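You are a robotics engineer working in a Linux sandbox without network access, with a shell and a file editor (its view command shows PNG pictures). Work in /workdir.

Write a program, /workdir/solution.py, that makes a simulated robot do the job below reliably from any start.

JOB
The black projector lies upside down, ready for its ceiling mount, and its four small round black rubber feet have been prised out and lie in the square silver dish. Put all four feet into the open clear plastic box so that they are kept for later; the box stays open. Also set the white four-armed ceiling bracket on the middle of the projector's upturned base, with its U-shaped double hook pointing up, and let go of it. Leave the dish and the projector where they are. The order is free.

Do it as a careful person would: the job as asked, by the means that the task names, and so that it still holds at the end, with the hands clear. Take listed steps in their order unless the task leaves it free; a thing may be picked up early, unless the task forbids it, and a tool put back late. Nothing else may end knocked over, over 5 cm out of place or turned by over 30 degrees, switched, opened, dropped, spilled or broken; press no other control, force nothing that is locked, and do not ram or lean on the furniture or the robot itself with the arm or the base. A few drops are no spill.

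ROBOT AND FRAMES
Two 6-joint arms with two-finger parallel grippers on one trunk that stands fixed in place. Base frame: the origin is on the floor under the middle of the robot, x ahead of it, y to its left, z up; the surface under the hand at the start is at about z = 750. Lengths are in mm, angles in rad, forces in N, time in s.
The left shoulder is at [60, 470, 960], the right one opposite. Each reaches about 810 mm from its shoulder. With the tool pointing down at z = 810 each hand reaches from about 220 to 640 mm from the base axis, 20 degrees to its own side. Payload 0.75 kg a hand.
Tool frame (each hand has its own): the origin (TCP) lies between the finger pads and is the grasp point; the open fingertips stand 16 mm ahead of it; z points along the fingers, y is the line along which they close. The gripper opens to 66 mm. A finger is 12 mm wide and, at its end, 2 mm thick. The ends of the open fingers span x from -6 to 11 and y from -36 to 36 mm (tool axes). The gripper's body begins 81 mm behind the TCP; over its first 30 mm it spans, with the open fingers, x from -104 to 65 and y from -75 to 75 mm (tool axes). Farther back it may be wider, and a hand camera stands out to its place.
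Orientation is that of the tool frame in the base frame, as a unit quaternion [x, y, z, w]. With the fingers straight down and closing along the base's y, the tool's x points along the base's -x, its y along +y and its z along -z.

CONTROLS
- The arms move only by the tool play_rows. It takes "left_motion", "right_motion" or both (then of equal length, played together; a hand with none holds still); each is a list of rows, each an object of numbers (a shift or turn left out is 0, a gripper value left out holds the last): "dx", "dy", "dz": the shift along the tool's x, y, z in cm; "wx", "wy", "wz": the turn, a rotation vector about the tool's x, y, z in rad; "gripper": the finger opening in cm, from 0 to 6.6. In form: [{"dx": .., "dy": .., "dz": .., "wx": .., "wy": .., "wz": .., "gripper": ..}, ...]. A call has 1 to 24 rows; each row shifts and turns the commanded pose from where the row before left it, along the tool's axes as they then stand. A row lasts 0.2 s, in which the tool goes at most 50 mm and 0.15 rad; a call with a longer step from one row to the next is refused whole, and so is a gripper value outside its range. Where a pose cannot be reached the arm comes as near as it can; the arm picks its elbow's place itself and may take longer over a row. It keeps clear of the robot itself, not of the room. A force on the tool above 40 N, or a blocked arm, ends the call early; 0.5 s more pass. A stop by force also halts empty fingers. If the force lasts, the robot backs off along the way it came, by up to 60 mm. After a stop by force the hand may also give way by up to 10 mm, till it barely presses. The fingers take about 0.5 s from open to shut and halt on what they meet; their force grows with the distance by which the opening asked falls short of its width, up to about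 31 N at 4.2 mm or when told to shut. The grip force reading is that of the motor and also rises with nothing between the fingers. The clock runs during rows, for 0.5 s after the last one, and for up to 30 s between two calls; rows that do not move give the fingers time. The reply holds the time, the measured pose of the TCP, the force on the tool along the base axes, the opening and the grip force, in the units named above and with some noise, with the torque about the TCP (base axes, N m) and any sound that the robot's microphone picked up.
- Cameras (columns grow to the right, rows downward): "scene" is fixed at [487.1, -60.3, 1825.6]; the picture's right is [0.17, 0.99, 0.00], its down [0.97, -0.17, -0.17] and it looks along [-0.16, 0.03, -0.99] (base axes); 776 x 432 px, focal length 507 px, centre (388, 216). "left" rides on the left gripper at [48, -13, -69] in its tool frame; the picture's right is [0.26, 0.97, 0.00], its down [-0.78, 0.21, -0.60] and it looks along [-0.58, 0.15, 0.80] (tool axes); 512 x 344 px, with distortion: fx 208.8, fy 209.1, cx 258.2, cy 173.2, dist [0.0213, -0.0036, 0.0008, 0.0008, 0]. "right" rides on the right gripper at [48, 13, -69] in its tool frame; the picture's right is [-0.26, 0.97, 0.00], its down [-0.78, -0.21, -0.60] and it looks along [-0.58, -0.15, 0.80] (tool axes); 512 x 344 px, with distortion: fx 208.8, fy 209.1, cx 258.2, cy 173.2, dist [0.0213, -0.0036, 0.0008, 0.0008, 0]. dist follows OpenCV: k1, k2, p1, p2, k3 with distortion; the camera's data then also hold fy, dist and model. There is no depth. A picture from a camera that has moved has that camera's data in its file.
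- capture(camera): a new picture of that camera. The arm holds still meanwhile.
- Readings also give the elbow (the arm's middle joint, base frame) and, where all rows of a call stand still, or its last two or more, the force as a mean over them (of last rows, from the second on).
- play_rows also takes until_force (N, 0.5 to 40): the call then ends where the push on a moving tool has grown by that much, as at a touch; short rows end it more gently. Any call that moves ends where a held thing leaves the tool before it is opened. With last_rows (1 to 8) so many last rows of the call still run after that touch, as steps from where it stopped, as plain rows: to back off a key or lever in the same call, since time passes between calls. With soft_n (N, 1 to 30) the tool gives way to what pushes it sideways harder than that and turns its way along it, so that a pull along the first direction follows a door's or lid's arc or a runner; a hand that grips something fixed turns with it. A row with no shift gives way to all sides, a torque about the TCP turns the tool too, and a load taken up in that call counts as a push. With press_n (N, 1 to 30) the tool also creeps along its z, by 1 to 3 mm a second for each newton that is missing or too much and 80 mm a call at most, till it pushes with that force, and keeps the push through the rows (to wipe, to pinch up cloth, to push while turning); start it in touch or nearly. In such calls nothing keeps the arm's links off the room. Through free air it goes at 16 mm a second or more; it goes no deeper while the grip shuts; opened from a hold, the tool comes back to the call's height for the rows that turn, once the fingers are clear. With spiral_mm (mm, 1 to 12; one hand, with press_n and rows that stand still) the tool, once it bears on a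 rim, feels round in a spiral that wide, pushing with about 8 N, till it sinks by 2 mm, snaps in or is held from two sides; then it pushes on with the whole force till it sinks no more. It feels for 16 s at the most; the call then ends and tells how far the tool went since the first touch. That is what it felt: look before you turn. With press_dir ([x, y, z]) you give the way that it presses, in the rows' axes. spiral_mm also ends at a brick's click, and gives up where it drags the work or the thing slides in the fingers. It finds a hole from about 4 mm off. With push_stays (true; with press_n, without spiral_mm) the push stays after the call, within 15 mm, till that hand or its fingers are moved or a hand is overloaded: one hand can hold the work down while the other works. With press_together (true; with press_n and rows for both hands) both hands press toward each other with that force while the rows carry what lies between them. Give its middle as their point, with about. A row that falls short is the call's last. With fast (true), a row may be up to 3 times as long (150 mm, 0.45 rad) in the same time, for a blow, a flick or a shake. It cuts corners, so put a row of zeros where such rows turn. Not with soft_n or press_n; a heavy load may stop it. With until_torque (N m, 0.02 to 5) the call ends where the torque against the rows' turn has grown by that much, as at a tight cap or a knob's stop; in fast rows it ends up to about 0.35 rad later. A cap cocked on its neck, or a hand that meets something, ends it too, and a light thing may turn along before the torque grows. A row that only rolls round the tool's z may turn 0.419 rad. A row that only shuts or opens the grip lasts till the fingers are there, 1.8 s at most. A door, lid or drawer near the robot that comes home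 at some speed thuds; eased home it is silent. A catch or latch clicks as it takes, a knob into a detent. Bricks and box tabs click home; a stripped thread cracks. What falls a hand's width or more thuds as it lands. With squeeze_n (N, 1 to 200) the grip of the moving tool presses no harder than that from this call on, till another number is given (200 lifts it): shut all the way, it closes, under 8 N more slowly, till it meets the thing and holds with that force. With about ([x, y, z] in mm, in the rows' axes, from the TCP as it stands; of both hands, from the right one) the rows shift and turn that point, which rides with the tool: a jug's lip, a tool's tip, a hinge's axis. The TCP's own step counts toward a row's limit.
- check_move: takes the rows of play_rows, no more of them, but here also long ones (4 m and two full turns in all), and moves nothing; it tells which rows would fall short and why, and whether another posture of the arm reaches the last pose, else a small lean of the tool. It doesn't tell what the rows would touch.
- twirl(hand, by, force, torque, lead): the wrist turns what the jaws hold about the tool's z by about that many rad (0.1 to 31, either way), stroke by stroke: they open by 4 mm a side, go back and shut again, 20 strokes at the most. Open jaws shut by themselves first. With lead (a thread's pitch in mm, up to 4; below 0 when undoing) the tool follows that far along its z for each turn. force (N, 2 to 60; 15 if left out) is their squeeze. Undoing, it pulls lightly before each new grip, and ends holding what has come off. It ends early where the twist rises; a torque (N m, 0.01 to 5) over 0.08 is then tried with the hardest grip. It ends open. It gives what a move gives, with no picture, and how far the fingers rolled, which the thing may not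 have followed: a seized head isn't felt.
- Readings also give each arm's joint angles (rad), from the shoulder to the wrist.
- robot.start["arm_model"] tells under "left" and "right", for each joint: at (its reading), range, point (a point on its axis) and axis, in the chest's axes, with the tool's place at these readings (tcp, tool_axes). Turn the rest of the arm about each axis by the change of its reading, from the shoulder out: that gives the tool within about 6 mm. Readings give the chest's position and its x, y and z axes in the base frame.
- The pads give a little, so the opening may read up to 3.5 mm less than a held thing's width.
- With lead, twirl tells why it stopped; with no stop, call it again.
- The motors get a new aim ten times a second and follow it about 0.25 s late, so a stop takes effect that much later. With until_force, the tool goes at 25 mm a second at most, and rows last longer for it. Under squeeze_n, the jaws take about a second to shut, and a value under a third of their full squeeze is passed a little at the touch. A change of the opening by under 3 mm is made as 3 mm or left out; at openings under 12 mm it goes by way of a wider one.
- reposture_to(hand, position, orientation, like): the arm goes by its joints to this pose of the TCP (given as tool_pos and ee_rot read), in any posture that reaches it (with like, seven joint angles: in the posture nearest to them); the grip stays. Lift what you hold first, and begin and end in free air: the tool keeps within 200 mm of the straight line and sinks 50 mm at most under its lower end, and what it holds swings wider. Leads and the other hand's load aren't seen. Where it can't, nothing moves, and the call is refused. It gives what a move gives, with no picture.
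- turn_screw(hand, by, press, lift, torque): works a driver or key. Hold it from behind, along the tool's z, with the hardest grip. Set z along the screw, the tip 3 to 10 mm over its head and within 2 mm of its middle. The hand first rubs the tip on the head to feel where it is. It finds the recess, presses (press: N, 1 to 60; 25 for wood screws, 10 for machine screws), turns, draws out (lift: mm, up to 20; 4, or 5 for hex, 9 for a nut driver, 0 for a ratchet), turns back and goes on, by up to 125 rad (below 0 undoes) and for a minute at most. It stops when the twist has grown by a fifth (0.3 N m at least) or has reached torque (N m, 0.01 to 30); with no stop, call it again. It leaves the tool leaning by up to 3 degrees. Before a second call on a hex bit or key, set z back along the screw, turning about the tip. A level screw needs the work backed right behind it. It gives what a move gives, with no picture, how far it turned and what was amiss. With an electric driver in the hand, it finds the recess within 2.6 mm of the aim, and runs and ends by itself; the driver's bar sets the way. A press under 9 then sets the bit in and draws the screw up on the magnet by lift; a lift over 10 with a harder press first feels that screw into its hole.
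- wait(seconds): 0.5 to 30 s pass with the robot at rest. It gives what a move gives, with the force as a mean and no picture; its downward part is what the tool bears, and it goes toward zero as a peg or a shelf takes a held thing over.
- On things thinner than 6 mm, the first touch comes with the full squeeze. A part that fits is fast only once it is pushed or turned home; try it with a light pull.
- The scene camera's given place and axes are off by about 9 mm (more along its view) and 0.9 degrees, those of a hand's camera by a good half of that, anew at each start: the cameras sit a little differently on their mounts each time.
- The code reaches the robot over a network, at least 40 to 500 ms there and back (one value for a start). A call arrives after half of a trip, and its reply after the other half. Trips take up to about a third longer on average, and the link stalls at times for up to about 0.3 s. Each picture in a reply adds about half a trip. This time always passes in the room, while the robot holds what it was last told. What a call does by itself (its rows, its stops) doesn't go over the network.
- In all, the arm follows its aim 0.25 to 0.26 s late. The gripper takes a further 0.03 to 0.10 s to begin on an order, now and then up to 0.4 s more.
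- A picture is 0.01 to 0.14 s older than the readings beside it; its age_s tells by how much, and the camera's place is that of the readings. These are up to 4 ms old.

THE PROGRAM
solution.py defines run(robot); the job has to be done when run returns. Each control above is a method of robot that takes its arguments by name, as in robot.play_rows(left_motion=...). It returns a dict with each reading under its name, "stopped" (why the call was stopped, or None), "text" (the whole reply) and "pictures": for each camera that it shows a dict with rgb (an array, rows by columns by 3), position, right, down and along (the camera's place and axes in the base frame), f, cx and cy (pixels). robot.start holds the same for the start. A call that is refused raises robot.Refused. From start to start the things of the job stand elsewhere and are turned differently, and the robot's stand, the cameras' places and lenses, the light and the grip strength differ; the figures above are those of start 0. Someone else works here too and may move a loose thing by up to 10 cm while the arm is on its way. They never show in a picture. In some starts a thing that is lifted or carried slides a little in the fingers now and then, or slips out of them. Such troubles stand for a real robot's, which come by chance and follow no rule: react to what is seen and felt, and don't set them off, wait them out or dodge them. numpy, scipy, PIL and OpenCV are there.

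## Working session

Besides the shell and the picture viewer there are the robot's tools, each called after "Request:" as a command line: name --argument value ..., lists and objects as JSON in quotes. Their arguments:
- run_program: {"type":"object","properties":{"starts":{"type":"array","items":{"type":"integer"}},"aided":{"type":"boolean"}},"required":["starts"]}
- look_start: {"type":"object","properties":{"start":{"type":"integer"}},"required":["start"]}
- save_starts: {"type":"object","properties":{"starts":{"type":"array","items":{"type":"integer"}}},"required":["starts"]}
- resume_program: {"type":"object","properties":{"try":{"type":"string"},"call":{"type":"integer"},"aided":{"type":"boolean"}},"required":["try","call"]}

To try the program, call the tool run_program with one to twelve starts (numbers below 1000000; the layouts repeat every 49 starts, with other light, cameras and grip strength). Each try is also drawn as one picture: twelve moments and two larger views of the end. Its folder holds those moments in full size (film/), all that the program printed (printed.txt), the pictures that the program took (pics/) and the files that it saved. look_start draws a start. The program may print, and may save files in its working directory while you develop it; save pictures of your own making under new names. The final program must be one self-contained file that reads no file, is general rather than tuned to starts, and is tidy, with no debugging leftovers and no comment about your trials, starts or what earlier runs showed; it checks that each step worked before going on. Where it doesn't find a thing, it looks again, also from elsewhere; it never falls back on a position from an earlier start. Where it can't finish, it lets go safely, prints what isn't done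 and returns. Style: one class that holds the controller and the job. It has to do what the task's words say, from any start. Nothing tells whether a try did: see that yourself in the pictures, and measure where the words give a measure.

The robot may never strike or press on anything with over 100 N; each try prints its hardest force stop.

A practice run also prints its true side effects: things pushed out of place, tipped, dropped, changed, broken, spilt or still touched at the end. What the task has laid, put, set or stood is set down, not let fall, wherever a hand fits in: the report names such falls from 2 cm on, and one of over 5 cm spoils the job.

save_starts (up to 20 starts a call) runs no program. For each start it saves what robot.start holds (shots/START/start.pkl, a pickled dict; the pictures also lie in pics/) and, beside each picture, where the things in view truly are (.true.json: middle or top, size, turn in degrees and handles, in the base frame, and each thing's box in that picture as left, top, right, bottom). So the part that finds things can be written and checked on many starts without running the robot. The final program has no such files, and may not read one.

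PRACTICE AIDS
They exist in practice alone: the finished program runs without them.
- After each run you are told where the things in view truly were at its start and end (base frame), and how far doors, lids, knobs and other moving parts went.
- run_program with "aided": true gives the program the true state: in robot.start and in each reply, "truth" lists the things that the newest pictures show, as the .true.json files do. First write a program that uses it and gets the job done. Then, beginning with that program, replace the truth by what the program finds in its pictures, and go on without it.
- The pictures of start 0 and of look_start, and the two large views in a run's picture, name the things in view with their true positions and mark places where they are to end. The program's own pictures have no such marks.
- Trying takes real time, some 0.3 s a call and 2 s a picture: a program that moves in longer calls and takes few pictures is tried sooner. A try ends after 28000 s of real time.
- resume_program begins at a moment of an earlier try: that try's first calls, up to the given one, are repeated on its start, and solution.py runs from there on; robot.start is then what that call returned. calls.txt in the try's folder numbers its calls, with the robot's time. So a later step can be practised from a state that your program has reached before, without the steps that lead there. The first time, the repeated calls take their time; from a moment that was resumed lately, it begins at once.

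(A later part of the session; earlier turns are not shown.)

Request:
run_program --starts '[39,40,41,42,43,44,45,46,47,48]'

```text
start 39: the program ran to its end; ended at 343 s after 184 calls; force stops 1, the hardest at 40 N; side effects: none; picture: runs/045_start39/film.png
truly, at the start (base frame, mm): rubber foot middle [362.0, -82.0, 756.0], turned -90.0 degrees; food box middle [410.0, -246.0, 780.0], turned -169.0 degrees; rubber foot middle [362.0, -118.0, 756.0], turned -90.0 degrees; rubber foot middle [398.0, -82.0, 756.0], turned -90.0 degrees; rubber foot middle [398.0, -118.0, 756.0], turned -90.0 degrees; ceiling bracket middle [610.0, -200.0, 775.0], turned -90.0 degrees; projector middle [448.0, 226.0, 810.0], turned -73.0 degrees; screw dish middle [380.0, -100.0, 756.0], turned -90.0 degrees; focus ring middle [333.0, 104.0, 822.0], turned to 20.0 degrees (shut 0.0, open 120.0); lens cap middle [324.0, 101.0, 822.0], turned -73.0 degrees; tilt foot middle [361.0, 182.0, 857.0], turned -72.0 degrees; first bracket arm middle [531.0, -185.0, 767.0], slid to 0.0 (shut -46.0, open 24.0); first arm pivot middle [552.0, -197.0, 774.0], turned to 0.0 degrees (shut -60.0, open 40.0); dust filter middle [433.0, 370.0, 817.0], turned -73.0 degrees; bracket yoke middle [610.0, -199.0, 792.0], turned to 0.0 degrees (shut 0.0, open 360.0); second bracket arm middle [594.0, -117.0, 767.0], slid to -0.0 (shut -48.0, open 22.0)
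truly, at the end (base frame, mm): rubber foot middle [419.0, -245.0, 757.0], turned -34.0 degrees; food box middle [410.0, -246.0, 780.0], turned -169.0 degrees; ceiling bracket middle [461.0, 228.0, 889.0], turned 63.0 degrees; projector middle [448.0, 226.0, 810.0], turned -72.0 degrees; screw dish middle [382.0, -97.0, 756.0], turned -90.0 degrees; lid middle [430.0, -650.0, 763.0], turned -90.0 degrees; dust filter middle [433.0, 370.0, 817.0], turned -72.0 degrees; third bracket arm middle [404.0, 267.0, 884.0], slid to -0.1 (shut -34.0, open 36.0); fourth bracket arm middle [484.0, 308.0, 878.0], slid to -0.0 (shut -48.0, open 22.0); third arm pivot middle [411.0, 257.0, 890.0], turned to 0.7 degrees (shut -60.0, open 40.0); fourth arm pivot middle [486.0, 283.0, 885.0], turned to 0.7 degrees (shut -60.0, open 40.0)
truly, parts that move: focus ring turns from 0 (shut) to 120 (open) degrees: 20 at the start, 20 to 20 on the way, 20 at the end; first bracket arm slides from -46 (shut) to 24 (open) mm: 0 at the start, 0 to 0.1 on the way, -0 at the end; first arm pivot turns from -60 (shut) to 40 (open) degrees: 0 at the start, -0.1 to 0.4 on the way, -0.1 at the end; bracket yoke turns from 0 (shut) to 360 (open) degrees: 0 at the start, -0.7 to 0.7 on the way, 0.5 at the end; second bracket arm slides from -48 (shut) to 22 (open) mm: -0 at the start, -0 to -0 on the way, 0 at the end; second arm pivot turns from -60 (shut) to 40 (open) degrees: 0 at the start, -0.1 to 0.3 on the way, 0 at the end; fourth arm pivot turns from -60 (shut) to 40 (open) degrees: -0 at the start, -0.2 to 0.7 on the way, 0.7 at the end; fourth bracket arm slides from -48 (shut) to 22 (open) mm: 0 at the start, 0 to 0 on the way, -0 at the end
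move_bracket was cut short: stopped in row 10 (left hand): the force on the tool passed its limit at 40 N (the readings are from after the stop); the commanded pose is now the measured one

start 40: the program ran to its end; ended at 356 s after 167 calls; force stops 0; side effects: none; picture: runs/045_start40/film.png
truly, at the start (base frame, mm): rubber foot middle [362.0, 18.0, 756.0], turned -90.0 degrees; food box middle [348.0, -169.0, 780.0], turned 1.0 degrees; rubber foot middle [362.0, -18.0, 756.0], turned -90.0 degrees; rubber foot middle [398.0, 18.0, 756.0], turned -90.0 degrees; rubber foot middle [398.0, -18.0, 756.0], turned -90.0 degrees; ceiling bracket middle [610.0, -100.0, 775.0], turned -90.0 degrees; projector middle [428.0, 318.0, 810.0], turned -94.0 degrees; screw dish middle [380.0, 0.0, 756.0], turned -90.0 degrees; tilt foot middle [331.0, 309.0, 857.0], turned -94.0 degrees; focus ring middle [276.0, 247.0, 822.0], turned to 20.0 degrees (shut 0.0, open 120.0); dust filter middle [468.0, 457.0, 817.0], turned -94.0 degrees; second bracket arm middle [594.0, -17.0, 767.0], slid to -0.0 (shut -48.0, open 22.0); first bracket arm middle [531.0, -85.0, 767.0], slid to 0.0 (shut -46.0, open 24.0); second arm pivot middle [607.0, -40.0, 774.0], turned to 0.0 degrees (shut -60.0, open 40.0); first arm pivot middle [552.0, -97.0, 774.0], turned to 0.0 degrees (shut -60.0, open 40.0); bracket yoke middle [610.0, -100.0, 792.0], turned to 0.0 degrees (shut 0.0, open 360.0)
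truly, at the end (base frame, mm): food box middle [348.0, -169.0, 780.0], turned 1.0 degrees; rubber foot middle [356.0, -168.0, 757.0], turned -26.0 degrees; rubber foot middle [372.0, -176.0, 757.0], turned -54.0 degrees; ceiling bracket middle [441.0, 316.0, 889.0], turned 41.0 degrees; projector middle [428.0, 318.0, 810.0], turned -94.0 degrees; screw dish middle [380.0, 1.0, 756.0], turned -91.0 degrees; third bracket arm middle [402.0, 373.0, 884.0], slid to -0.0 (shut -34.0, open 36.0); third arm pivot middle [405.0, 362.0, 890.0], turned to 0.7 degrees (shut -60.0, open 40.0); lid middle [430.0, -550.0, 763.0], turned -90.0 degrees; tilt foot middle [331.0, 309.0, 857.0], turned -94.0 degrees; fourth bracket arm middle [492.0, 383.0, 878.0], slid to 0.0 (shut -48.0, open 22.0); bracket yoke middle [442.0, 316.0, 906.0], turned to -0.8 degrees (shut 0.0, open 360.0); fourth arm pivot middle [484.0, 358.0, 885.0], turned to 0.5 degrees (shut -60.0, open 40.0); second arm pivot middle [398.0, 274.0, 890.0], turned to 0.5 degrees (shut -60.0, open 40.0); second bracket arm middle [389.0, 250.0, 884.0], slid to -0.0 (shut -48.0, open 22.0); lens cap middle [267.0, 248.0, 822.0], turned -94.0 degrees
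truly, parts that move: focus ring turns from 0 (shut) to 120 (open) degrees: 20 at the start, 20 to 20 on the way, 20 at the end; second bracket arm slides from -48 (shut) to 22 (open) mm: -0 at the start, -0 to -0 on the way, -0 at the end; first bracket arm slides from -46 (shut) to 24 (open) mm: 0 at the start, -0.1 to 0 on the way, -0 at the end; second arm pivot turns from -60 (shut) to 40 (open) degrees: 0 at the start, -0.3 to 0.6 on the way, 0.5 at the end; first arm pivot turns from -60 (shut) to 40 (open) degrees: 0 at the start, -1.2 to 0 on the way, -1.2 at the end; bracket yoke turns from 0 (shut) to 360 (open) degrees: 0 at the start, -0.8 to 0.1 on the way, -0.8 at the end; fourth arm pivot turns from -60 (shut) to 40 (open) degrees: -0 at the start, -0 to 0.5 on the way, 0.5 at the end; third arm pivot turns from -60 (shut) to 40 (open) degrees: -0 at the start, -0.5 to 0.7 on the way, 0.7 at the end

start 41: the program ran to its end; ended at 486 s after 242 calls; force stops 0; side effects: none; picture: runs/045_start41/film.png
truly, at the start (base frame, mm): food box middle [290.0, -318.0, 780.0], turned -175.0 degrees; rubber foot middle [298.0, 18.0, 756.0], turned -90.0 degrees; rubber foot middle [298.0, -18.0, 756.0], turned -90.0 degrees; ceiling bracket middle [510.0, -100.0, 775.0], turned -90.0 degrees; projector middle [480.0, 213.0, 810.0], turned -90.0 degrees; screw dish middle [280.0, 0.0, 756.0], turned -90.0 degrees; tilt foot middle [384.0, 198.0, 857.0], turned -90.0 degrees; focus ring middle [334.0, 132.0, 822.0], turned to 20.0 degrees (shut 0.0, open 120.0); lens cap middle [324.0, 133.0, 822.0], turned -90.0 degrees; second bracket arm middle [494.0, -17.0, 767.0], slid to -0.0 (shut -48.0, open 22.0); first bracket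 arm middle [431.0, -85.0, 767.0], slid to 0.0 (shut -46.0, open 24.0); second arm pivot middle [507.0, -39.0, 774.0], turned to 0.0 degrees (shut -60.0, open 40.0); first arm pivot middle [452.0, -97.0, 774.0], turned to 0.0 degrees (shut -60.0, open 40.0); bracket yoke middle [510.0, -99.0, 792.0], turned to 0.0 degrees (shut 0.0, open 360.0); fourth arm pivot middle [513.0, -160.0, 774.0], turned to -0.0 degrees (shut -60.0, open 40.0); fourth bracket arm middle [526.0, -183.0, 767.0], slid to 0.0 (shut -48.0, open 22.0)
truly, at the end (base frame, mm): food box middle [290.0, -318.0, 780.0], turned -175.0 degrees; ceiling bracket middle [490.0, 214.0, 889.0], turned 46.0 degrees; projector middle [480.0, 213.0, 810.0], turned -90.0 degrees; screw dish middle [280.0, 2.0, 756.0], turned -90.0 degrees; lid middle [330.0, -550.0, 763.0], turned -90.0 degrees; third bracket arm middle [448.0, 268.0, 884.0], slid to -0.1 (shut -34.0, open 36.0); dust filter middle [510.0, 355.0, 817.0], turned -90.0 degrees; third arm pivot middle [451.0, 257.0, 890.0], turned to -1.5 degrees (shut -60.0, open 40.0)
truly, parts that move: focus ring turns from 0 (shut) to 120 (open) degrees: 20 at the start, 20 to 20 on the way, 20 at the end; second bracket arm slides from -48 (shut) to 22 (open) mm: -0 at the start, -0 to -0 on the way, 0 at the end; first bracket arm slides from -46 (shut) to 24 (open) mm: 0 at the start, 0 to 0.1 on the way, 0 at the end; second arm pivot turns from -60 (shut) to 40 (open) degrees: 0 at the start, 0 to 0.9 on the way, 0.9 at the end; first arm pivot turns from -60 (shut) to 40 (open) degrees: 0 at the start, 0 to 0.5 on the way, 0 at the end; bracket yoke turns from 0 (shut) to 360 (open) degrees: 0 at the start, -0.2 to 0.5 on the way, -0.2 at the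 end; fourth arm pivot turns from -60 (shut) to 40 (open) degrees: -0 at the start, -0.4 to -0 on the way, -0.4 at the end; fourth bracket arm slides from -48 (shut) to 22 (open) mm: 0 at the start, 0 to 0 on the way, -0 at the end
stow_foot was cut short: stopped in row 14 (right hand): the held thing left the tool; the commanded pose is now the measured one
Not done: only 3 of 4 rubber feet were seen in the box.

start 42: the program ran to its end; ended at 326 s after 155 calls; force stops 0; side effects: none; picture: runs/045_start42/film.png
truly, at the start (base frame, mm): rubber foot middle [362.0, -32.0, 756.0], turned -90.0 degrees; food box middle [462.0, -320.0, 780.0], turned -146.0 degrees; rubber foot middle [362.0, -68.0, 756.0], turned -90.0 degrees; rubber foot middle [398.0, -32.0, 756.0], turned -90.0 degrees; rubber foot middle [398.0, -68.0, 756.0], turned -90.0 degrees; ceiling bracket middle [610.0, -150.0, 775.0], turned -90.0 degrees; projector middle [427.0, 216.0, 810.0], turned -104.0 degrees; screw dish middle [380.0, -50.0, 756.0], turned -90.0 degrees; tilt foot middle [330.0, 223.0, 857.0], turned -104.0 degrees; focus ring middle [266.0, 171.0, 822.0], turned to 20.0 degrees (shut 0.0, open 120.0); lens cap middle [257.0, 174.0, 822.0], turned -104.0 degrees; first bracket arm middle [531.0, -135.0, 767.0], slid to 0.0 (shut -46.0, open 24.0); first arm pivot middle [552.0, -147.0, 774.0], turned to 0.0 degrees (shut -60.0, open 40.0); bracket yoke middle [610.0, -150.0, 792.0], turned to 0.0 degrees (shut 0.0, open 360.0); fourth arm pivot middle [613.0, -211.0, 774.0], turned to -0.0 degrees (shut -60.0, open 40.0); fourth bracket arm middle [626.0, -233.0, 767.0], slid to 0.0 (shut -48.0, open 22.0)
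truly, at the end (base frame, mm): rubber foot middle [458.0, -324.0, 757.0], turned 174.0 degrees; food box middle [462.0, -320.0, 780.0], turned -146.0 degrees; rubber foot middle [468.0, -309.0, 757.0], turned 161.0 degrees; rubber foot middle [483.0, -305.0, 757.0], turned -131.0 degrees; rubber foot middle [443.0, -329.0, 757.0], turned 165.0 degrees; ceiling bracket middle [438.0, 212.0, 889.0], turned 32.0 degrees; projector middle [427.0, 216.0, 810.0], turned -104.0 degrees; screw dish middle [380.0, -53.0, 756.0], turned -90.0 degrees; lid middle [430.0, -600.0, 763.0], turned -90.0 degrees; third bracket arm middle [411.0, 275.0, 884.0], slid to -0.1 (shut -34.0, open 36.0); third arm pivot middle [411.0, 263.0, 890.0], turned to -2.4 degrees (shut -60.0, open 40.0); tilt foot middle [330.0, 223.0, 857.0], turned -104.0 degrees
truly, parts that move: focus ring turns from 0 (shut) to 120 (open) degrees: 20 at the start, 20 to 20 on the way, 20 at the end; first bracket arm slides from -46 (shut) to 24 (open) mm: 0 at the start, 0 to 0 on the way, 0 at the end; first arm pivot turns from -60 (shut) to 40 (open) degrees: 0 at the start, 0 to 0.5 on the way, 0.5 at the end; bracket yoke turns from 0 (shut) to 360 (open) degrees: 0 at the start, -1.5 to 0.3 on the way, -1.5 at the end; fourth arm pivot turns from -60 (shut) to 40 (open) degrees: -0 at the start, -0.2 to -0 on the way, -0.2 at the end; fourth bracket arm slides from -48 (shut) to 22 (open) mm: 0 at the start, 0 to 0 on the way, 0 at the end; second bracket arm slides from -48 (shut) to 22 (open) mm: -0 at the start, -0 to -0 on the way, -0 at the end; second arm pivot turns from -60 (shut) to 40 (open) degrees: 0 at the start, 0 to 3.6 on the way, 3.6 at the end

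start 43: the program ran to its end; ended at 371 s after 162 calls; force stops 0; side effects: none; picture: runs/045_start43/film.png
truly, at the start (base frame, mm): rubber foot middle [362.0, 18.0, 756.0], turned -90.0 degrees; food box middle [373.0, -140.0, 780.0], turned 7.0 degrees; rubber foot middle [362.0, -18.0, 756.0], turned -90.0 degrees; rubber foot middle [398.0, 18.0, 756.0], turned -90.0 degrees; rubber foot middle [398.0, -18.0, 756.0], turned -90.0 degrees; ceiling bracket middle [610.0, -100.0, 775.0], turned -90.0 degrees; projector middle [476.0, 302.0, 810.0], turned -58.0 degrees; screw dish middle [380.0, 0.0, 756.0], turned -90.0 degrees; lens cap middle [386.0, 151.0, 822.0], turned -58.0 degrees; focus ring middle [394.0, 156.0, 822.0], turned to 20.0 degrees (shut 0.0, open 120.0); tilt foot middle [402.0, 238.0, 857.0], turned -58.0 degrees; first bracket arm middle [531.0, -85.0, 767.0], slid to 0.0 (shut -46.0, open 24.0); first arm pivot middle [552.0, -97.0, 774.0], turned to 0.0 degrees (shut -60.0, open 40.0); bracket yoke middle [610.0, -100.0, 792.0], turned to 0.0 degrees (shut 0.0, open 360.0); second bracket arm middle [594.0, -17.0, 767.0], slid to -0.0 (shut -48.0, open 22.0); second arm pivot middle [607.0, -40.0, 774.0], turned to 0.0 degrees (shut -60.0, open 40.0)
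truly, at the end (base frame, mm): food box middle [373.0, -140.0, 780.0], turned 7.0 degrees; rubber foot middle [367.0, -150.0, 757.0], turned -90.0 degrees; ceiling bracket middle [486.0, 308.0, 889.0], turned 79.0 degrees; projector middle [476.0, 302.0, 810.0], turned -58.0 degrees; screw dish middle [379.0, 7.0, 756.0], turned -89.0 degrees; dust filter middle [426.0, 438.0, 817.0], turned -58.0 degrees; lid middle [430.0, -550.0, 763.0], turned -90.0 degrees; fourth bracket arm middle [487.0, 392.0, 881.0], slid to -0.0 (shut -48.0, open 22.0); third bracket arm middle [421.0, 330.0, 884.0], slid to -0.0 (shut -34.0, open 36.0); third arm pivot middle [430.0, 322.0, 890.0], turned to 0.2 degrees (shut -60.0, open 40.0); fourth arm pivot middle [495.0, 367.0, 887.0], turned to -0.3 degrees (shut -60.0, open 40.0); bracket yoke middle [487.0, 307.0, 906.0], turned to -0.1 degrees (shut 0.0, open 360.0); tilt foot middle [402.0, 238.0, 857.0], turned -58.0 degrees
truly, parts that move: focus ring turns from 0 (shut) to 120 (open) degrees: 20 at the start, 20 to 20 on the way, 20 at the end; first bracket arm slides from -46 (shut) to 24 (open) mm: 0 at the start, 0 to 0 on the way, -0 at the end; first arm pivot turns from -60 (shut) to 40 (open) degrees: 0 at the start, -0.1 to 0.9 on the way, 0.8 at the end; bracket yoke turns from 0 (shut) to 360 (open) degrees: 0 at the start, -0.1 to 0.2 on the way, -0.1 at the end; second bracket arm slides from -48 (shut) to 22 (open) mm: -0 at the start, -0 to -0 on the way, 0 at the end; second arm pivot turns from -60 (shut) to 40 (open) degrees: 0 at the start, -0.1 to 0.6 on the way, 0.6 at the end; fourth arm pivot turns from -60 (shut) to 40 (open) degrees: -0 at the start, -0.3 to 0.1 on the way, -0.3 at the end; fourth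 bracket arm slides from -48 (shut) to 22 (open) mm: 0 at the start, 0 to 0 on the way, -0 at the end

start 44: the program ran to its end; ended at 185 s after 110 calls; force stops 0; side effects: none; picture: runs/045_start44/film.png
truly, at the start (base frame, mm): food box middle [357.0, -259.0, 780.0], turned 179.0 degrees; rubber foot middle [348.0, -82.0, 756.0], turned -90.0 degrees; rubber foot middle [348.0, -118.0, 756.0], turned -90.0 degrees; ceiling bracket middle [560.0, -200.0, 775.0], turned -90.0 degrees; projector middle [515.0, 179.0, 810.0], turned -55.0 degrees; screw dish middle [330.0, -100.0, 756.0], turned -90.0 degrees; tilt foot middle [445.0, 111.0, 857.0], turned -55.0 degrees; lens cap middle [434.0, 23.0, 822.0], turned -55.0 degrees; focus ring middle [442.0, 28.0, 822.0], turned to 20.0 degrees (shut 0.0, open 120.0); dust filter middle [458.0, 312.0, 817.0], turned -55.0 degrees; second bracket arm middle [544.0, -117.0, 767.0], slid to -0.0 (shut -48.0, open 22.0); first bracket arm middle [481.0, -185.0, 767.0], slid to 0.0 (shut -46.0, open 24.0); first arm pivot middle [502.0, -197.0, 774.0], turned to 0.0 degrees (shut -60.0, open 40.0); bracket yoke middle [560.0, -199.0, 792.0], turned to 0.0 degrees (shut 0.0, open 360.0); fourth arm pivot middle [563.0, -260.0, 774.0], turned to -0.0 degrees (shut -60.0, open 40.0); fourth bracket arm middle [576.0, -283.0, 767.0], slid to 0.0 (shut -48.0, open 22.0)
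truly, at the end (base frame, mm): food box middle [357.0, -259.0, 780.0], turned 179.0 degrees; rubber foot middle [380.0, -268.0, 757.0], turned -83.0 degrees; rubber foot middle [332.0, -262.0, 757.0], turned -51.0 degrees; ceiling bracket middle [560.0, -200.0, 775.0], turned -90.0 degrees; projector middle [515.0, 179.0, 810.0], turned -55.0 degrees; screw dish middle [331.0, -99.0, 756.0], turned -90.0 degrees; lid middle [380.0, -650.0, 763.0], turned -90.0 degrees; dust filter middle [458.0, 312.0, 817.0], turned -55.0 degrees
truly, parts that move: focus ring turns from 0 (shut) to 120 (open) degrees: 20 at the start, 20 to 20 on the way, 20 at the end; second bracket arm slides from -48 (shut) to 22 (open) mm: -0 at the start, -0 to -0 on the way, -0 at the end; first bracket arm slides from -46 (shut) to 24 (open) mm: 0 at the start, 0 to 0 on the way, 0 at the end; first arm pivot turns from -60 (shut) to 40 (open) degrees: 0 at the start, 0 to 0 on the way, 0 at the end; bracket yoke turns from 0 (shut) to 360 (open) degrees: 0 at the start, 0 to 0 on the way, 0 at the end; fourth arm pivot turns from -60 (shut) to 40 (open) degrees: -0 at the start, -0 to -0 on the way, -0 at the end; fourth bracket arm slides from -48 (shut) to 22 (open) mm: 0 at the start, 0 to 0 on the way, 0 at the end; third bracket arm slides from -34 (shut) to 36 (open) mm: -0 at the start, -0 to -0 on the way, -0 at the end
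Not done: the bracket was not seen on the middle of the projector.

start 45: the program ran to its end; ended at 344 s after 167 calls; force stops 0; side effects: none; picture: runs/045_start45/film.png
truly, at the start (base frame, mm): rubber foot middle [312.0, -32.0, 756.0], turned -90.0 degrees; food box middle [354.0, -322.0, 780.0], turned 82.0 degrees; rubber foot middle [312.0, -68.0, 756.0], turned -90.0 degrees; rubber foot middle [348.0, -32.0, 756.0], turned -90.0 degrees; rubber foot middle [348.0, -68.0, 756.0], turned -90.0 degrees; ceiling bracket middle [560.0, -150.0, 775.0], turned -90.0 degrees; projector middle [416.0, 244.0, 810.0], turned -70.0 degrees; screw dish middle [330.0, -50.0, 756.0], turned -90.0 degrees; lens cap middle [297.0, 115.0, 822.0], turned -70.0 degrees; focus ring middle [306.0, 118.0, 822.0], turned to 20.0 degrees (shut 0.0, open 120.0); tilt foot middle [331.0, 197.0, 857.0], turned -70.0 degrees; first bracket arm middle [481.0, -135.0, 767.0], slid to 0.0 (shut -46.0, open 24.0); bracket yoke middle [560.0, -150.0, 792.0], turned to 0.0 degrees (shut 0.0, open 360.0); fourth arm pivot middle [563.0, -211.0, 774.0], turned to -0.0 degrees (shut -60.0, open 40.0); fourth bracket arm middle [576.0, -233.0, 767.0], slid to 0.0 (shut -48.0, open 22.0); second bracket arm middle [544.0, -67.0, 767.0], slid to -0.0 (shut -48.0, open 22.0)
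truly, at the end (base frame, mm): food box middle [354.0, -322.0, 780.0], turned 82.0 degrees; ceiling bracket middle [430.0, 247.0, 889.0], turned 66.0 degrees; projector middle [416.0, 244.0, 810.0], turned -70.0 degrees; screw dish middle [333.0, -47.0, 756.0], turned -90.0 degrees; lid middle [380.0, -600.0, 763.0], turned -90.0 degrees; dust filter middle [396.0, 387.0, 817.0], turned -70.0 degrees; fourth bracket arm middle [448.0, 329.0, 881.0], slid to -0.0 (shut -48.0, open 22.0); third bracket arm middle [370.0, 283.0, 884.0], slid to -0.0 (shut -34.0, open 36.0); third arm pivot middle [378.0, 273.0, 890.0], turned to 0.2 degrees (shut -60.0, open 40.0); fourth arm pivot middle [451.0, 303.0, 887.0], turned to -0.2 degrees (shut -60.0, open 40.0); bracket yoke middle [430.0, 246.0, 906.0], turned to 0.8 degrees (shut 0.0, open 360.0)
truly, parts that move: focus ring turns from 0 (shut) to 120 (open) degrees: 20 at the start, 20 to 20 on the way, 20 at the end; first bracket arm slides from -46 (shut) to 24 (open) mm: 0 at the start, 0 to 0 on the way, -0 at the end; bracket yoke turns from 0 (shut) to 360 (open) degrees: 0 at the start, 0 to 1.1 on the way, 0.8 at the end; fourth arm pivot turns from -60 (shut) to 40 (open) degrees: -0 at the start, -0.2 to -0 on the way, -0.2 at the end; fourth bracket arm slides from -48 (shut) to 22 (open) mm: 0 at the start, 0 to 0 on the way, -0 at the end; second bracket arm slides from -48 (shut) to 22 (open) mm: -0 at the start, -0 to -0 on the way, 0 at the end; first arm pivot turns from -60 (shut) to 40 (open) degrees: 0 at the start, -0.1 to 0.4 on the way, 0.3 at the end; second arm pivot turns from -60 (shut) to 40 (open) degrees: 0 at the start, -0.1 to 0.4 on the way, 0.4 at the end

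start 46: the program ran to its end; ended at 338 s after 170 calls; force stops 0; side effects: none; picture: runs/045_start46/film.png
truly, at the start (base frame, mm): rubber foot middle [312.0, 18.0, 756.0], turned -90.0 degrees; food box middle [338.0, -158.0, 780.0], turned 44.0 degrees; rubber foot middle [312.0, -18.0, 756.0], turned -90.0 degrees; rubber foot middle [348.0, 18.0, 756.0], turned -90.0 degrees; rubber foot middle [348.0, -18.0, 756.0], turned -90.0 degrees; ceiling bracket middle [560.0, -100.0, 775.0], turned -90.0 degrees; projector middle [416.0, 288.0, 810.0], turned -87.0 degrees; screw dish middle [330.0, 0.0, 756.0], turned -90.0 degrees; lens cap middle [266.0, 198.0, 822.0], turned -87.0 degrees; focus ring middle [275.0, 198.0, 822.0], turned to 20.0 degrees (shut 0.0, open 120.0); tilt foot middle [321.0, 267.0, 857.0], turned -87.0 degrees; first bracket arm middle [481.0, -85.0, 767.0], slid to 0.0 (shut -46.0, open 24.0); first arm pivot middle [502.0, -97.0, 774.0], turned to 0.0 degrees (shut -60.0, open 40.0); bracket yoke middle [560.0, -100.0, 792.0], turned to 0.0 degrees (shut 0.0, open 360.0); second arm pivot middle [557.0, -40.0, 774.0], turned to 0.0 degrees (shut -60.0, open 40.0); fourth arm pivot middle [563.0, -161.0, 774.0], turned to -0.0 degrees (shut -60.0, open 40.0)
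truly, at the end (base frame, mm): food box middle [338.0, -158.0, 780.0], turned 44.0 degrees; ceiling bracket middle [428.0, 289.0, 889.0], turned 50.0 degrees; projector middle [416.0, 288.0, 810.0], turned -87.0 degrees; screw dish middle [331.0, 2.0, 756.0], turned -90.0 degrees; lid middle [380.0, -550.0, 763.0], turned -90.0 degrees; third bracket arm middle [381.0, 341.0, 884.0], slid to -0.1 (shut -34.0, open 36.0); dust filter middle [437.0, 432.0, 817.0], turned -87.0 degrees; third arm pivot middle [386.0, 330.0, 890.0], turned to 0.1 degrees (shut -60.0, open 40.0); fourth bracket arm middle [469.0, 362.0, 878.0], slid to -0.0 (shut -48.0, open 22.0); fourth arm pivot middle [465.0, 337.0, 885.0], turned to -0.1 degrees (shut -60.0, open 40.0); bracket yoke middle [428.0, 289.0, 906.0], turned to -0.5 degrees (shut 0.0, open 360.0); tilt foot middle [321.0, 267.0, 857.0], turned -87.0 degrees; second arm pivot middle [391.0, 241.0, 890.0], turned to 0.1 degrees (shut -60.0, open 40.0)
truly, parts that move: focus ring turns from 0 (shut) to 120 (open) degrees: 20 at the start, 20 to 20 on the way, 20 at the end; first bracket arm slides from -46 (shut) to 24 (open) mm: 0 at the start, 0 to 0 on the way, 0 at the end; first arm pivot turns from -60 (shut) to 40 (open) degrees: 0 at the start, -0.2 to 0.5 on the way, -0.1 at the end; bracket yoke turns from 0 (shut) to 360 (open) degrees: 0 at the start, -0.5 to 0.1 on the way, -0.5 at the end; second arm pivot turns from -60 (shut) to 40 (open) degrees: 0 at the start, -0.2 to 0.1 on the way, 0.1 at the end; fourth arm pivot turns from -60 (shut) to 40 (open) degrees: -0 at the start, -0.1 to 0.2 on the way, -0.1 at the end; second bracket arm slides from -48 (shut) to 22 (open) mm: -0 at the start, -0 to -0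 on the way, 0 at the end; fourth bracket arm slides from -48 (shut) to 22 (open) mm: 0 at the start, 0 to 0 on the way, -0 at the end

start 47: the program ran to its end; ended at 380 s after 171 calls; force stops 0; side effects: none; picture: runs/045_start47/film.png
truly, at the start (base frame, mm): rubber foot middle [362.0, 18.0, 756.0], turned -90.0 degrees; food box middle [347.0, -264.0, 780.0], turned 83.0 degrees; rubber foot middle [362.0, -18.0, 756.0], turned -90.0 degrees; rubber foot middle [398.0, 18.0, 756.0], turned -90.0 degrees; rubber foot middle [398.0, -18.0, 756.0], turned -90.0 degrees; ceiling bracket middle [610.0, -100.0, 775.0], turned -90.0 degrees; projector middle [462.0, 254.0, 810.0], turned -25.0 degrees; screw dish middle [380.0, 0.0, 756.0], turned -90.0 degrees; tilt foot middle [436.0, 160.0, 857.0], turned -25.0 degrees; lens cap middle [470.0, 78.0, 822.0], turned -25.0 degrees; focus ring middle [474.0, 87.0, 822.0], turned to 20.0 degrees (shut 0.0, open 120.0); dust filter middle [346.0, 341.0, 817.0], turned -25.0 degrees; first bracket arm middle [531.0, -85.0, 767.0], slid to 0.0 (shut -46.0, open 24.0); first arm pivot middle [552.0, -97.0, 774.0], turned to 0.0 degrees (shut -60.0, open 40.0); bracket yoke middle [610.0, -100.0, 792.0], turned to 0.0 degrees (shut 0.0, open 360.0); fourth arm pivot middle [613.0, -161.0, 774.0], turned to -0.0 degrees (shut -60.0, open 40.0)
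truly, at the end (base frame, mm): food box middle [347.0, -264.0, 780.0], turned 83.0 degrees; ceiling bracket middle [461.0, 266.0, 889.0], turned -68.0 degrees; projector middle [462.0, 254.0, 810.0], turned -25.0 degrees; screw dish middle [381.0, 2.0, 756.0], turned -90.0 degrees; lid middle [430.0, -550.0, 763.0], turned -90.0 degrees; second bracket arm middle [415.0, 336.0, 881.0], slid to 0.0 (shut -48.0, open 22.0); dust filter middle [346.0, 341.0, 817.0], turned -25.0 degrees; second arm pivot middle [435.0, 320.0, 888.0], turned to 0.5 degrees (shut -60.0, open 40.0); first bracket arm middle [382.0, 252.0, 884.0], slid to 0.0 (shut -46.0, open 24.0); first arm pivot middle [406.0, 246.0, 890.0], turned to -6.5 degrees (shut -60.0, open 40.0); bracket yoke middle [461.0, 266.0, 906.0], turned to 1.1 degrees (shut 0.0, open 360.0)
truly, parts that move: focus ring turns from 0 (shut) to 120 (open) degrees: 20 at the start, 20 to 20 on the way, 20 at the end; first bracket arm slides from -46 (shut) to 24 (open) mm: 0 at the start, 0 to 0 on the way, 0 at the end; first arm pivot turns from -60 (shut) to 40 (open) degrees: 0 at the start, -6.5 to 0 on the way, -6.5 at the end; bracket yoke turns from 0 (shut) to 360 (open) degrees: 0 at the start, -0.2 to 1.1 on the way, 1.1 at the end; fourth arm pivot turns from -60 (shut) to 40 (open) degrees: -0 at the start, -0 to 1.3 on the way, 1.3 at the end; second bracket arm slides from -48 (shut) to 22 (open) mm: -0 at the start, -0 to -0 on the way, 0 at the end; fourth bracket arm slides from -48 (shut) to 22 (open) mm: 0 at the start, 0 to 0 on the way, -0 at the end; second arm pivot turns from -60 (shut) to 40 (open) degrees: 0 at the start, -0.3 to 0.5 on the way, 0.5 at the end

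start 48: the program ran to its end; ended at 297 s after 161 calls; force stops 0; side effects: none; picture: runs/045_start48/film.png
truly, at the start (base frame, mm): rubber foot middle [312.0, -82.0, 756.0], turned -90.0 degrees; food box middle [331.0, -381.0, 780.0], turned 91.0 degrees; rubber foot middle [312.0, -118.0, 756.0], turned -90.0 degrees; rubber foot middle [348.0, -82.0, 756.0], turned -90.0 degrees; rubber foot middle [348.0, -118.0, 756.0], turned -90.0 degrees; ceiling bracket middle [560.0, -200.0, 775.0], turned -90.0 degrees; projector middle [430.0, 179.0, 810.0], turned -120.0 degrees; screw dish middle [330.0, -100.0, 756.0], turned -90.0 degrees; tilt foot middle [338.0, 213.0, 857.0], turned -120.0 degrees; focus ring middle [263.0, 181.0, 822.0], turned to 20.0 degrees (shut 0.0, open 120.0); lens cap middle [254.0, 185.0, 822.0], turned -120.0 degrees; second bracket arm middle [544.0, -117.0, 767.0], slid to -0.0 (shut -48.0, open 22.0); first bracket arm middle [481.0, -185.0, 767.0], slid to 0.0 (shut -46.0, open 24.0); second arm pivot middle [557.0, -139.0, 774.0], turned to 0.0 degrees (shut -60.0, open 40.0); first arm pivot middle [502.0, -197.0, 774.0], turned to 0.0 degrees (shut -60.0, open 40.0); dust filter middle [526.0, 287.0, 817.0], turned -120.0 degrees
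truly, at the end (base frame, mm): rubber foot middle [325.0, -406.0, 757.0], turned -107.0 degrees; food box middle [331.0, -381.0, 780.0], turned 91.0 degrees; ceiling bracket middle [438.0, 176.0, 889.0], turned 17.0 degrees; projector middle [430.0, 179.0, 810.0], turned -120.0 degrees; screw dish middle [330.0, -96.0, 756.0], turned -90.0 degrees; lid middle [380.0, -650.0, 763.0], turned -90.0 degrees; third bracket arm middle [426.0, 245.0, 884.0], slid to -0.0 (shut -34.0, open 36.0); third arm pivot middle [424.0, 233.0, 891.0], turned to 0.2 degrees (shut -60.0, open 40.0)
truly, parts that move: focus ring turns from 0 (shut) to 120 (open) degrees: 20 at the start, 20 to 20 on the way, 20 at the end; second bracket arm slides from -48 (shut) to 22 (open) mm: -0 at the start, -0 to -0 on the way, 0 at the end; first bracket arm slides from -46 (shut) to 24 (open) mm: 0 at the start, 0 to 0 on the way, 0 at the end; second arm pivot turns from -60 (shut) to 40 (open) degrees: 0 at the start, 0 to 0.5 on the way, 0.5 at the end; first arm pivot turns from -60 (shut) to 40 (open) degrees: 0 at the start, 0 to 0.4 on the way, 0.2 at the end; bracket yoke turns from 0 (shut) to 360 (open) degrees: 0 at the start, -1.4 to 0.1 on the way, -1.4 at the end; fourth arm pivot turns from -60 (shut) to 40 (open) degrees: -0 at the start, -0.4 to -0 on the way, -0.4 at the end; fourth bracket arm slides from -48 (shut) to 22 (open) mm: 0 at the start, 0 to 0 on the way, 0 at the end
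```

```bash
cd /workdir && ls runs/045_start41 runs/045_start41/pics | head -80; cat runs/045_start41/calls.txt | cut -c1-170 | head -150
```

```text
runs/045_start41:
calls.txt
film
film.png
pics
printed.txt
solution.py

runs/045_start41/pics:
000_left.json
000_left.png
000_right.json
000_right.png
000_scene.json
000_scene.png
006_scene.json
006_scene.png
010_right.json
010_right.png
013_right.json
013_right.png
015_right.json
015_right.png
031_right.json
031_right.png
039_right.json
039_right.png
041_right.json
041_right.png
057_right.json
057_right.png
059_right.json
059_right.png
070_right.json
070_right.png
072_right.json
072_right.png
088_right.json
088_right.png
091_right.json
091_right.png
100_right.json
100_right.png
103_right.json
103_right.png
105_right.json
105_right.png
107_right.json
107_right.png
122_right.json
122_right.png
124_right.json
124_right.png
133_right.json
133_right.png
136_right.json
136_right.png
138_right.json
138_right.png
140_right.json
140_right.png
143_right.json
143_right.png
145_scene.json
145_scene.png
147_right.json
147_right.png
149_right.json
149_right.png
152_right.json
152_right.png
154_right.json
154_right.png
156_right.json
156_right.png
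158_right.json
158_right.png
161_right.json
161_right.png
163_right.json
1 0.9 s reposture_to
2 1.8 s reposture_to
3 6.3 s play_rows
4 11.3 s play_rows
5 11.4 s capture
6 20.3 s play_rows
7 21.2 s play_rows
8 21.4 s capture
9 25.9 s play_rows
10 26.1 s capture
11 28.5 s play_rows
12 28.7 s capture
13 30.8 s play_rows
14 32.5 s play_rows
15 34.2 s play_rows
16 36.0 s play_rows
17 37.7 s play_rows
18 39.4 s play_rows
19 41.2 s play_rows
20 42.5 s play_rows
21 44.0 s play_rows
22 46.3 s play_rows
23 49.4 s play_rows
24 49.6 s capture
25 53.7 s play_rows
26 55.0 s play_rows
27 56.0 s reposture_to
28 58.3 s play_rows
29 61.2 s play_rows
30 61.4 s capture
31 64.4 s play_rows
32 64.6 s capture
33 66.8 s play_rows
34 68.7 s play_rows
35 70.4 s play_rows
36 72.3 s play_rows
37 74.0 s play_rows
38 76.0 s play_rows
39 77.3 s play_rows
40 79.0 s play_rows
41 80.3 s play_rows
42 82.4 s play_rows
43 85.3 s play_rows
44 85.5 s capture
45 89.4 s play_rows
46 89.6 s capture
47 91.7 s play_rows
48 93.8 s play_rows
49 95.8 s play_rows
50 97.7 s play_rows
51 99.0 s play_rows
52 101.5 s play_rows
53 104.8 s play_rows
54 105.0 s capture
55 107.8 s play_rows
56 108.0 s capture
57 110.1 s play_rows
58 112.0 s play_rows
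59 113.8 s play_rows
60 115.5 s play_rows
61 117.4 s play_rows
62 119.2 s play_rows
63 120.3 s play_rows
64 121.8 s play_rows
65 123.5 s play_rows
66 124.9 s play_rows
67 127.0 s play_rows
68 129.9 s play_rows
69 130.1 s capture
70 134.2 s play_rows
71 134.4 s capture
72 136.5 s play_rows
73 138.4 s play_rows
74 140.3 s play_rows
75 142.3 s play_rows
76 143.6 s play_rows
77 145.9 s play_rows
78 149.2 s play_rows
79 149.4 s capture
80 152.4 s play_rows
81 152.7 s capture
82 155.7 s play_rows
83 155.9 s capture
84 158.9 s play_rows
85 159.1 s capture
86 161.2 s play_rows
87 163.1 s play_rows
88 164.8 s play_rows
89 166.7 s play_rows
90 168.6 s play_rows
91 170.5 s play_rows
92 171.8 s play_rows
93 173.6 s play_rows
94 174.9 s play_rows
95 177.0 s play_rows
96 180.1 s play_rows
97 180.3 s capture
98 184.2 s play_rows
99 184.4 s capture
100 186.3 s play_rows
101 188.4 s play_rows
102 190.3 s play_rows
103 192.3 s play_rows
104 193.6 s play_rows
105 196.0 s play_rows
106 199.3 s play_rows
107 199.5 s capture
108 203.6 s play_rows
109 203.8 s capture
110 209.0 s play_rows
111 209.2 s capture
112 212.6 s play_rows
113 212.8 s capture
114 217.8 s play_rows
115 217.9 s capture
116 222.1 s play_rows
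117 222.3 s capture
118 227.7 s play_rows
119 227.9 s capture
120 232.5 s play_rows
121 232.7 s capture
122 235.0 s play_rows
123 235.2 s capture
124 237.8 s play_rows
125 238.0 s capture
126 240.5 s play_rows
127 240.7 s capture
128 243.2 s play_rows
129 243.4 s capture
130 247.5 s play_rows
131 247.7 s capture
132 251.4 s play_rows
133 251.6 s capture
134 254.9 s play_rows
135 255.1 s capture
136 257.8 s play_rows
137 257.9 s capture
138 260.8 s play_rows
139 261.0 s capture
140 264.5 s play_rows
141 264.7 s capture
142 267.6 s play_rows
143 267.7 s capture
144 272.0 s play_rows
145 272.2 s capture
146 282.4 s play_rows
147 282.7 s capture
148 285.7 s play_rows
149 285.9 s capture
150 288.2 s play_rows
```

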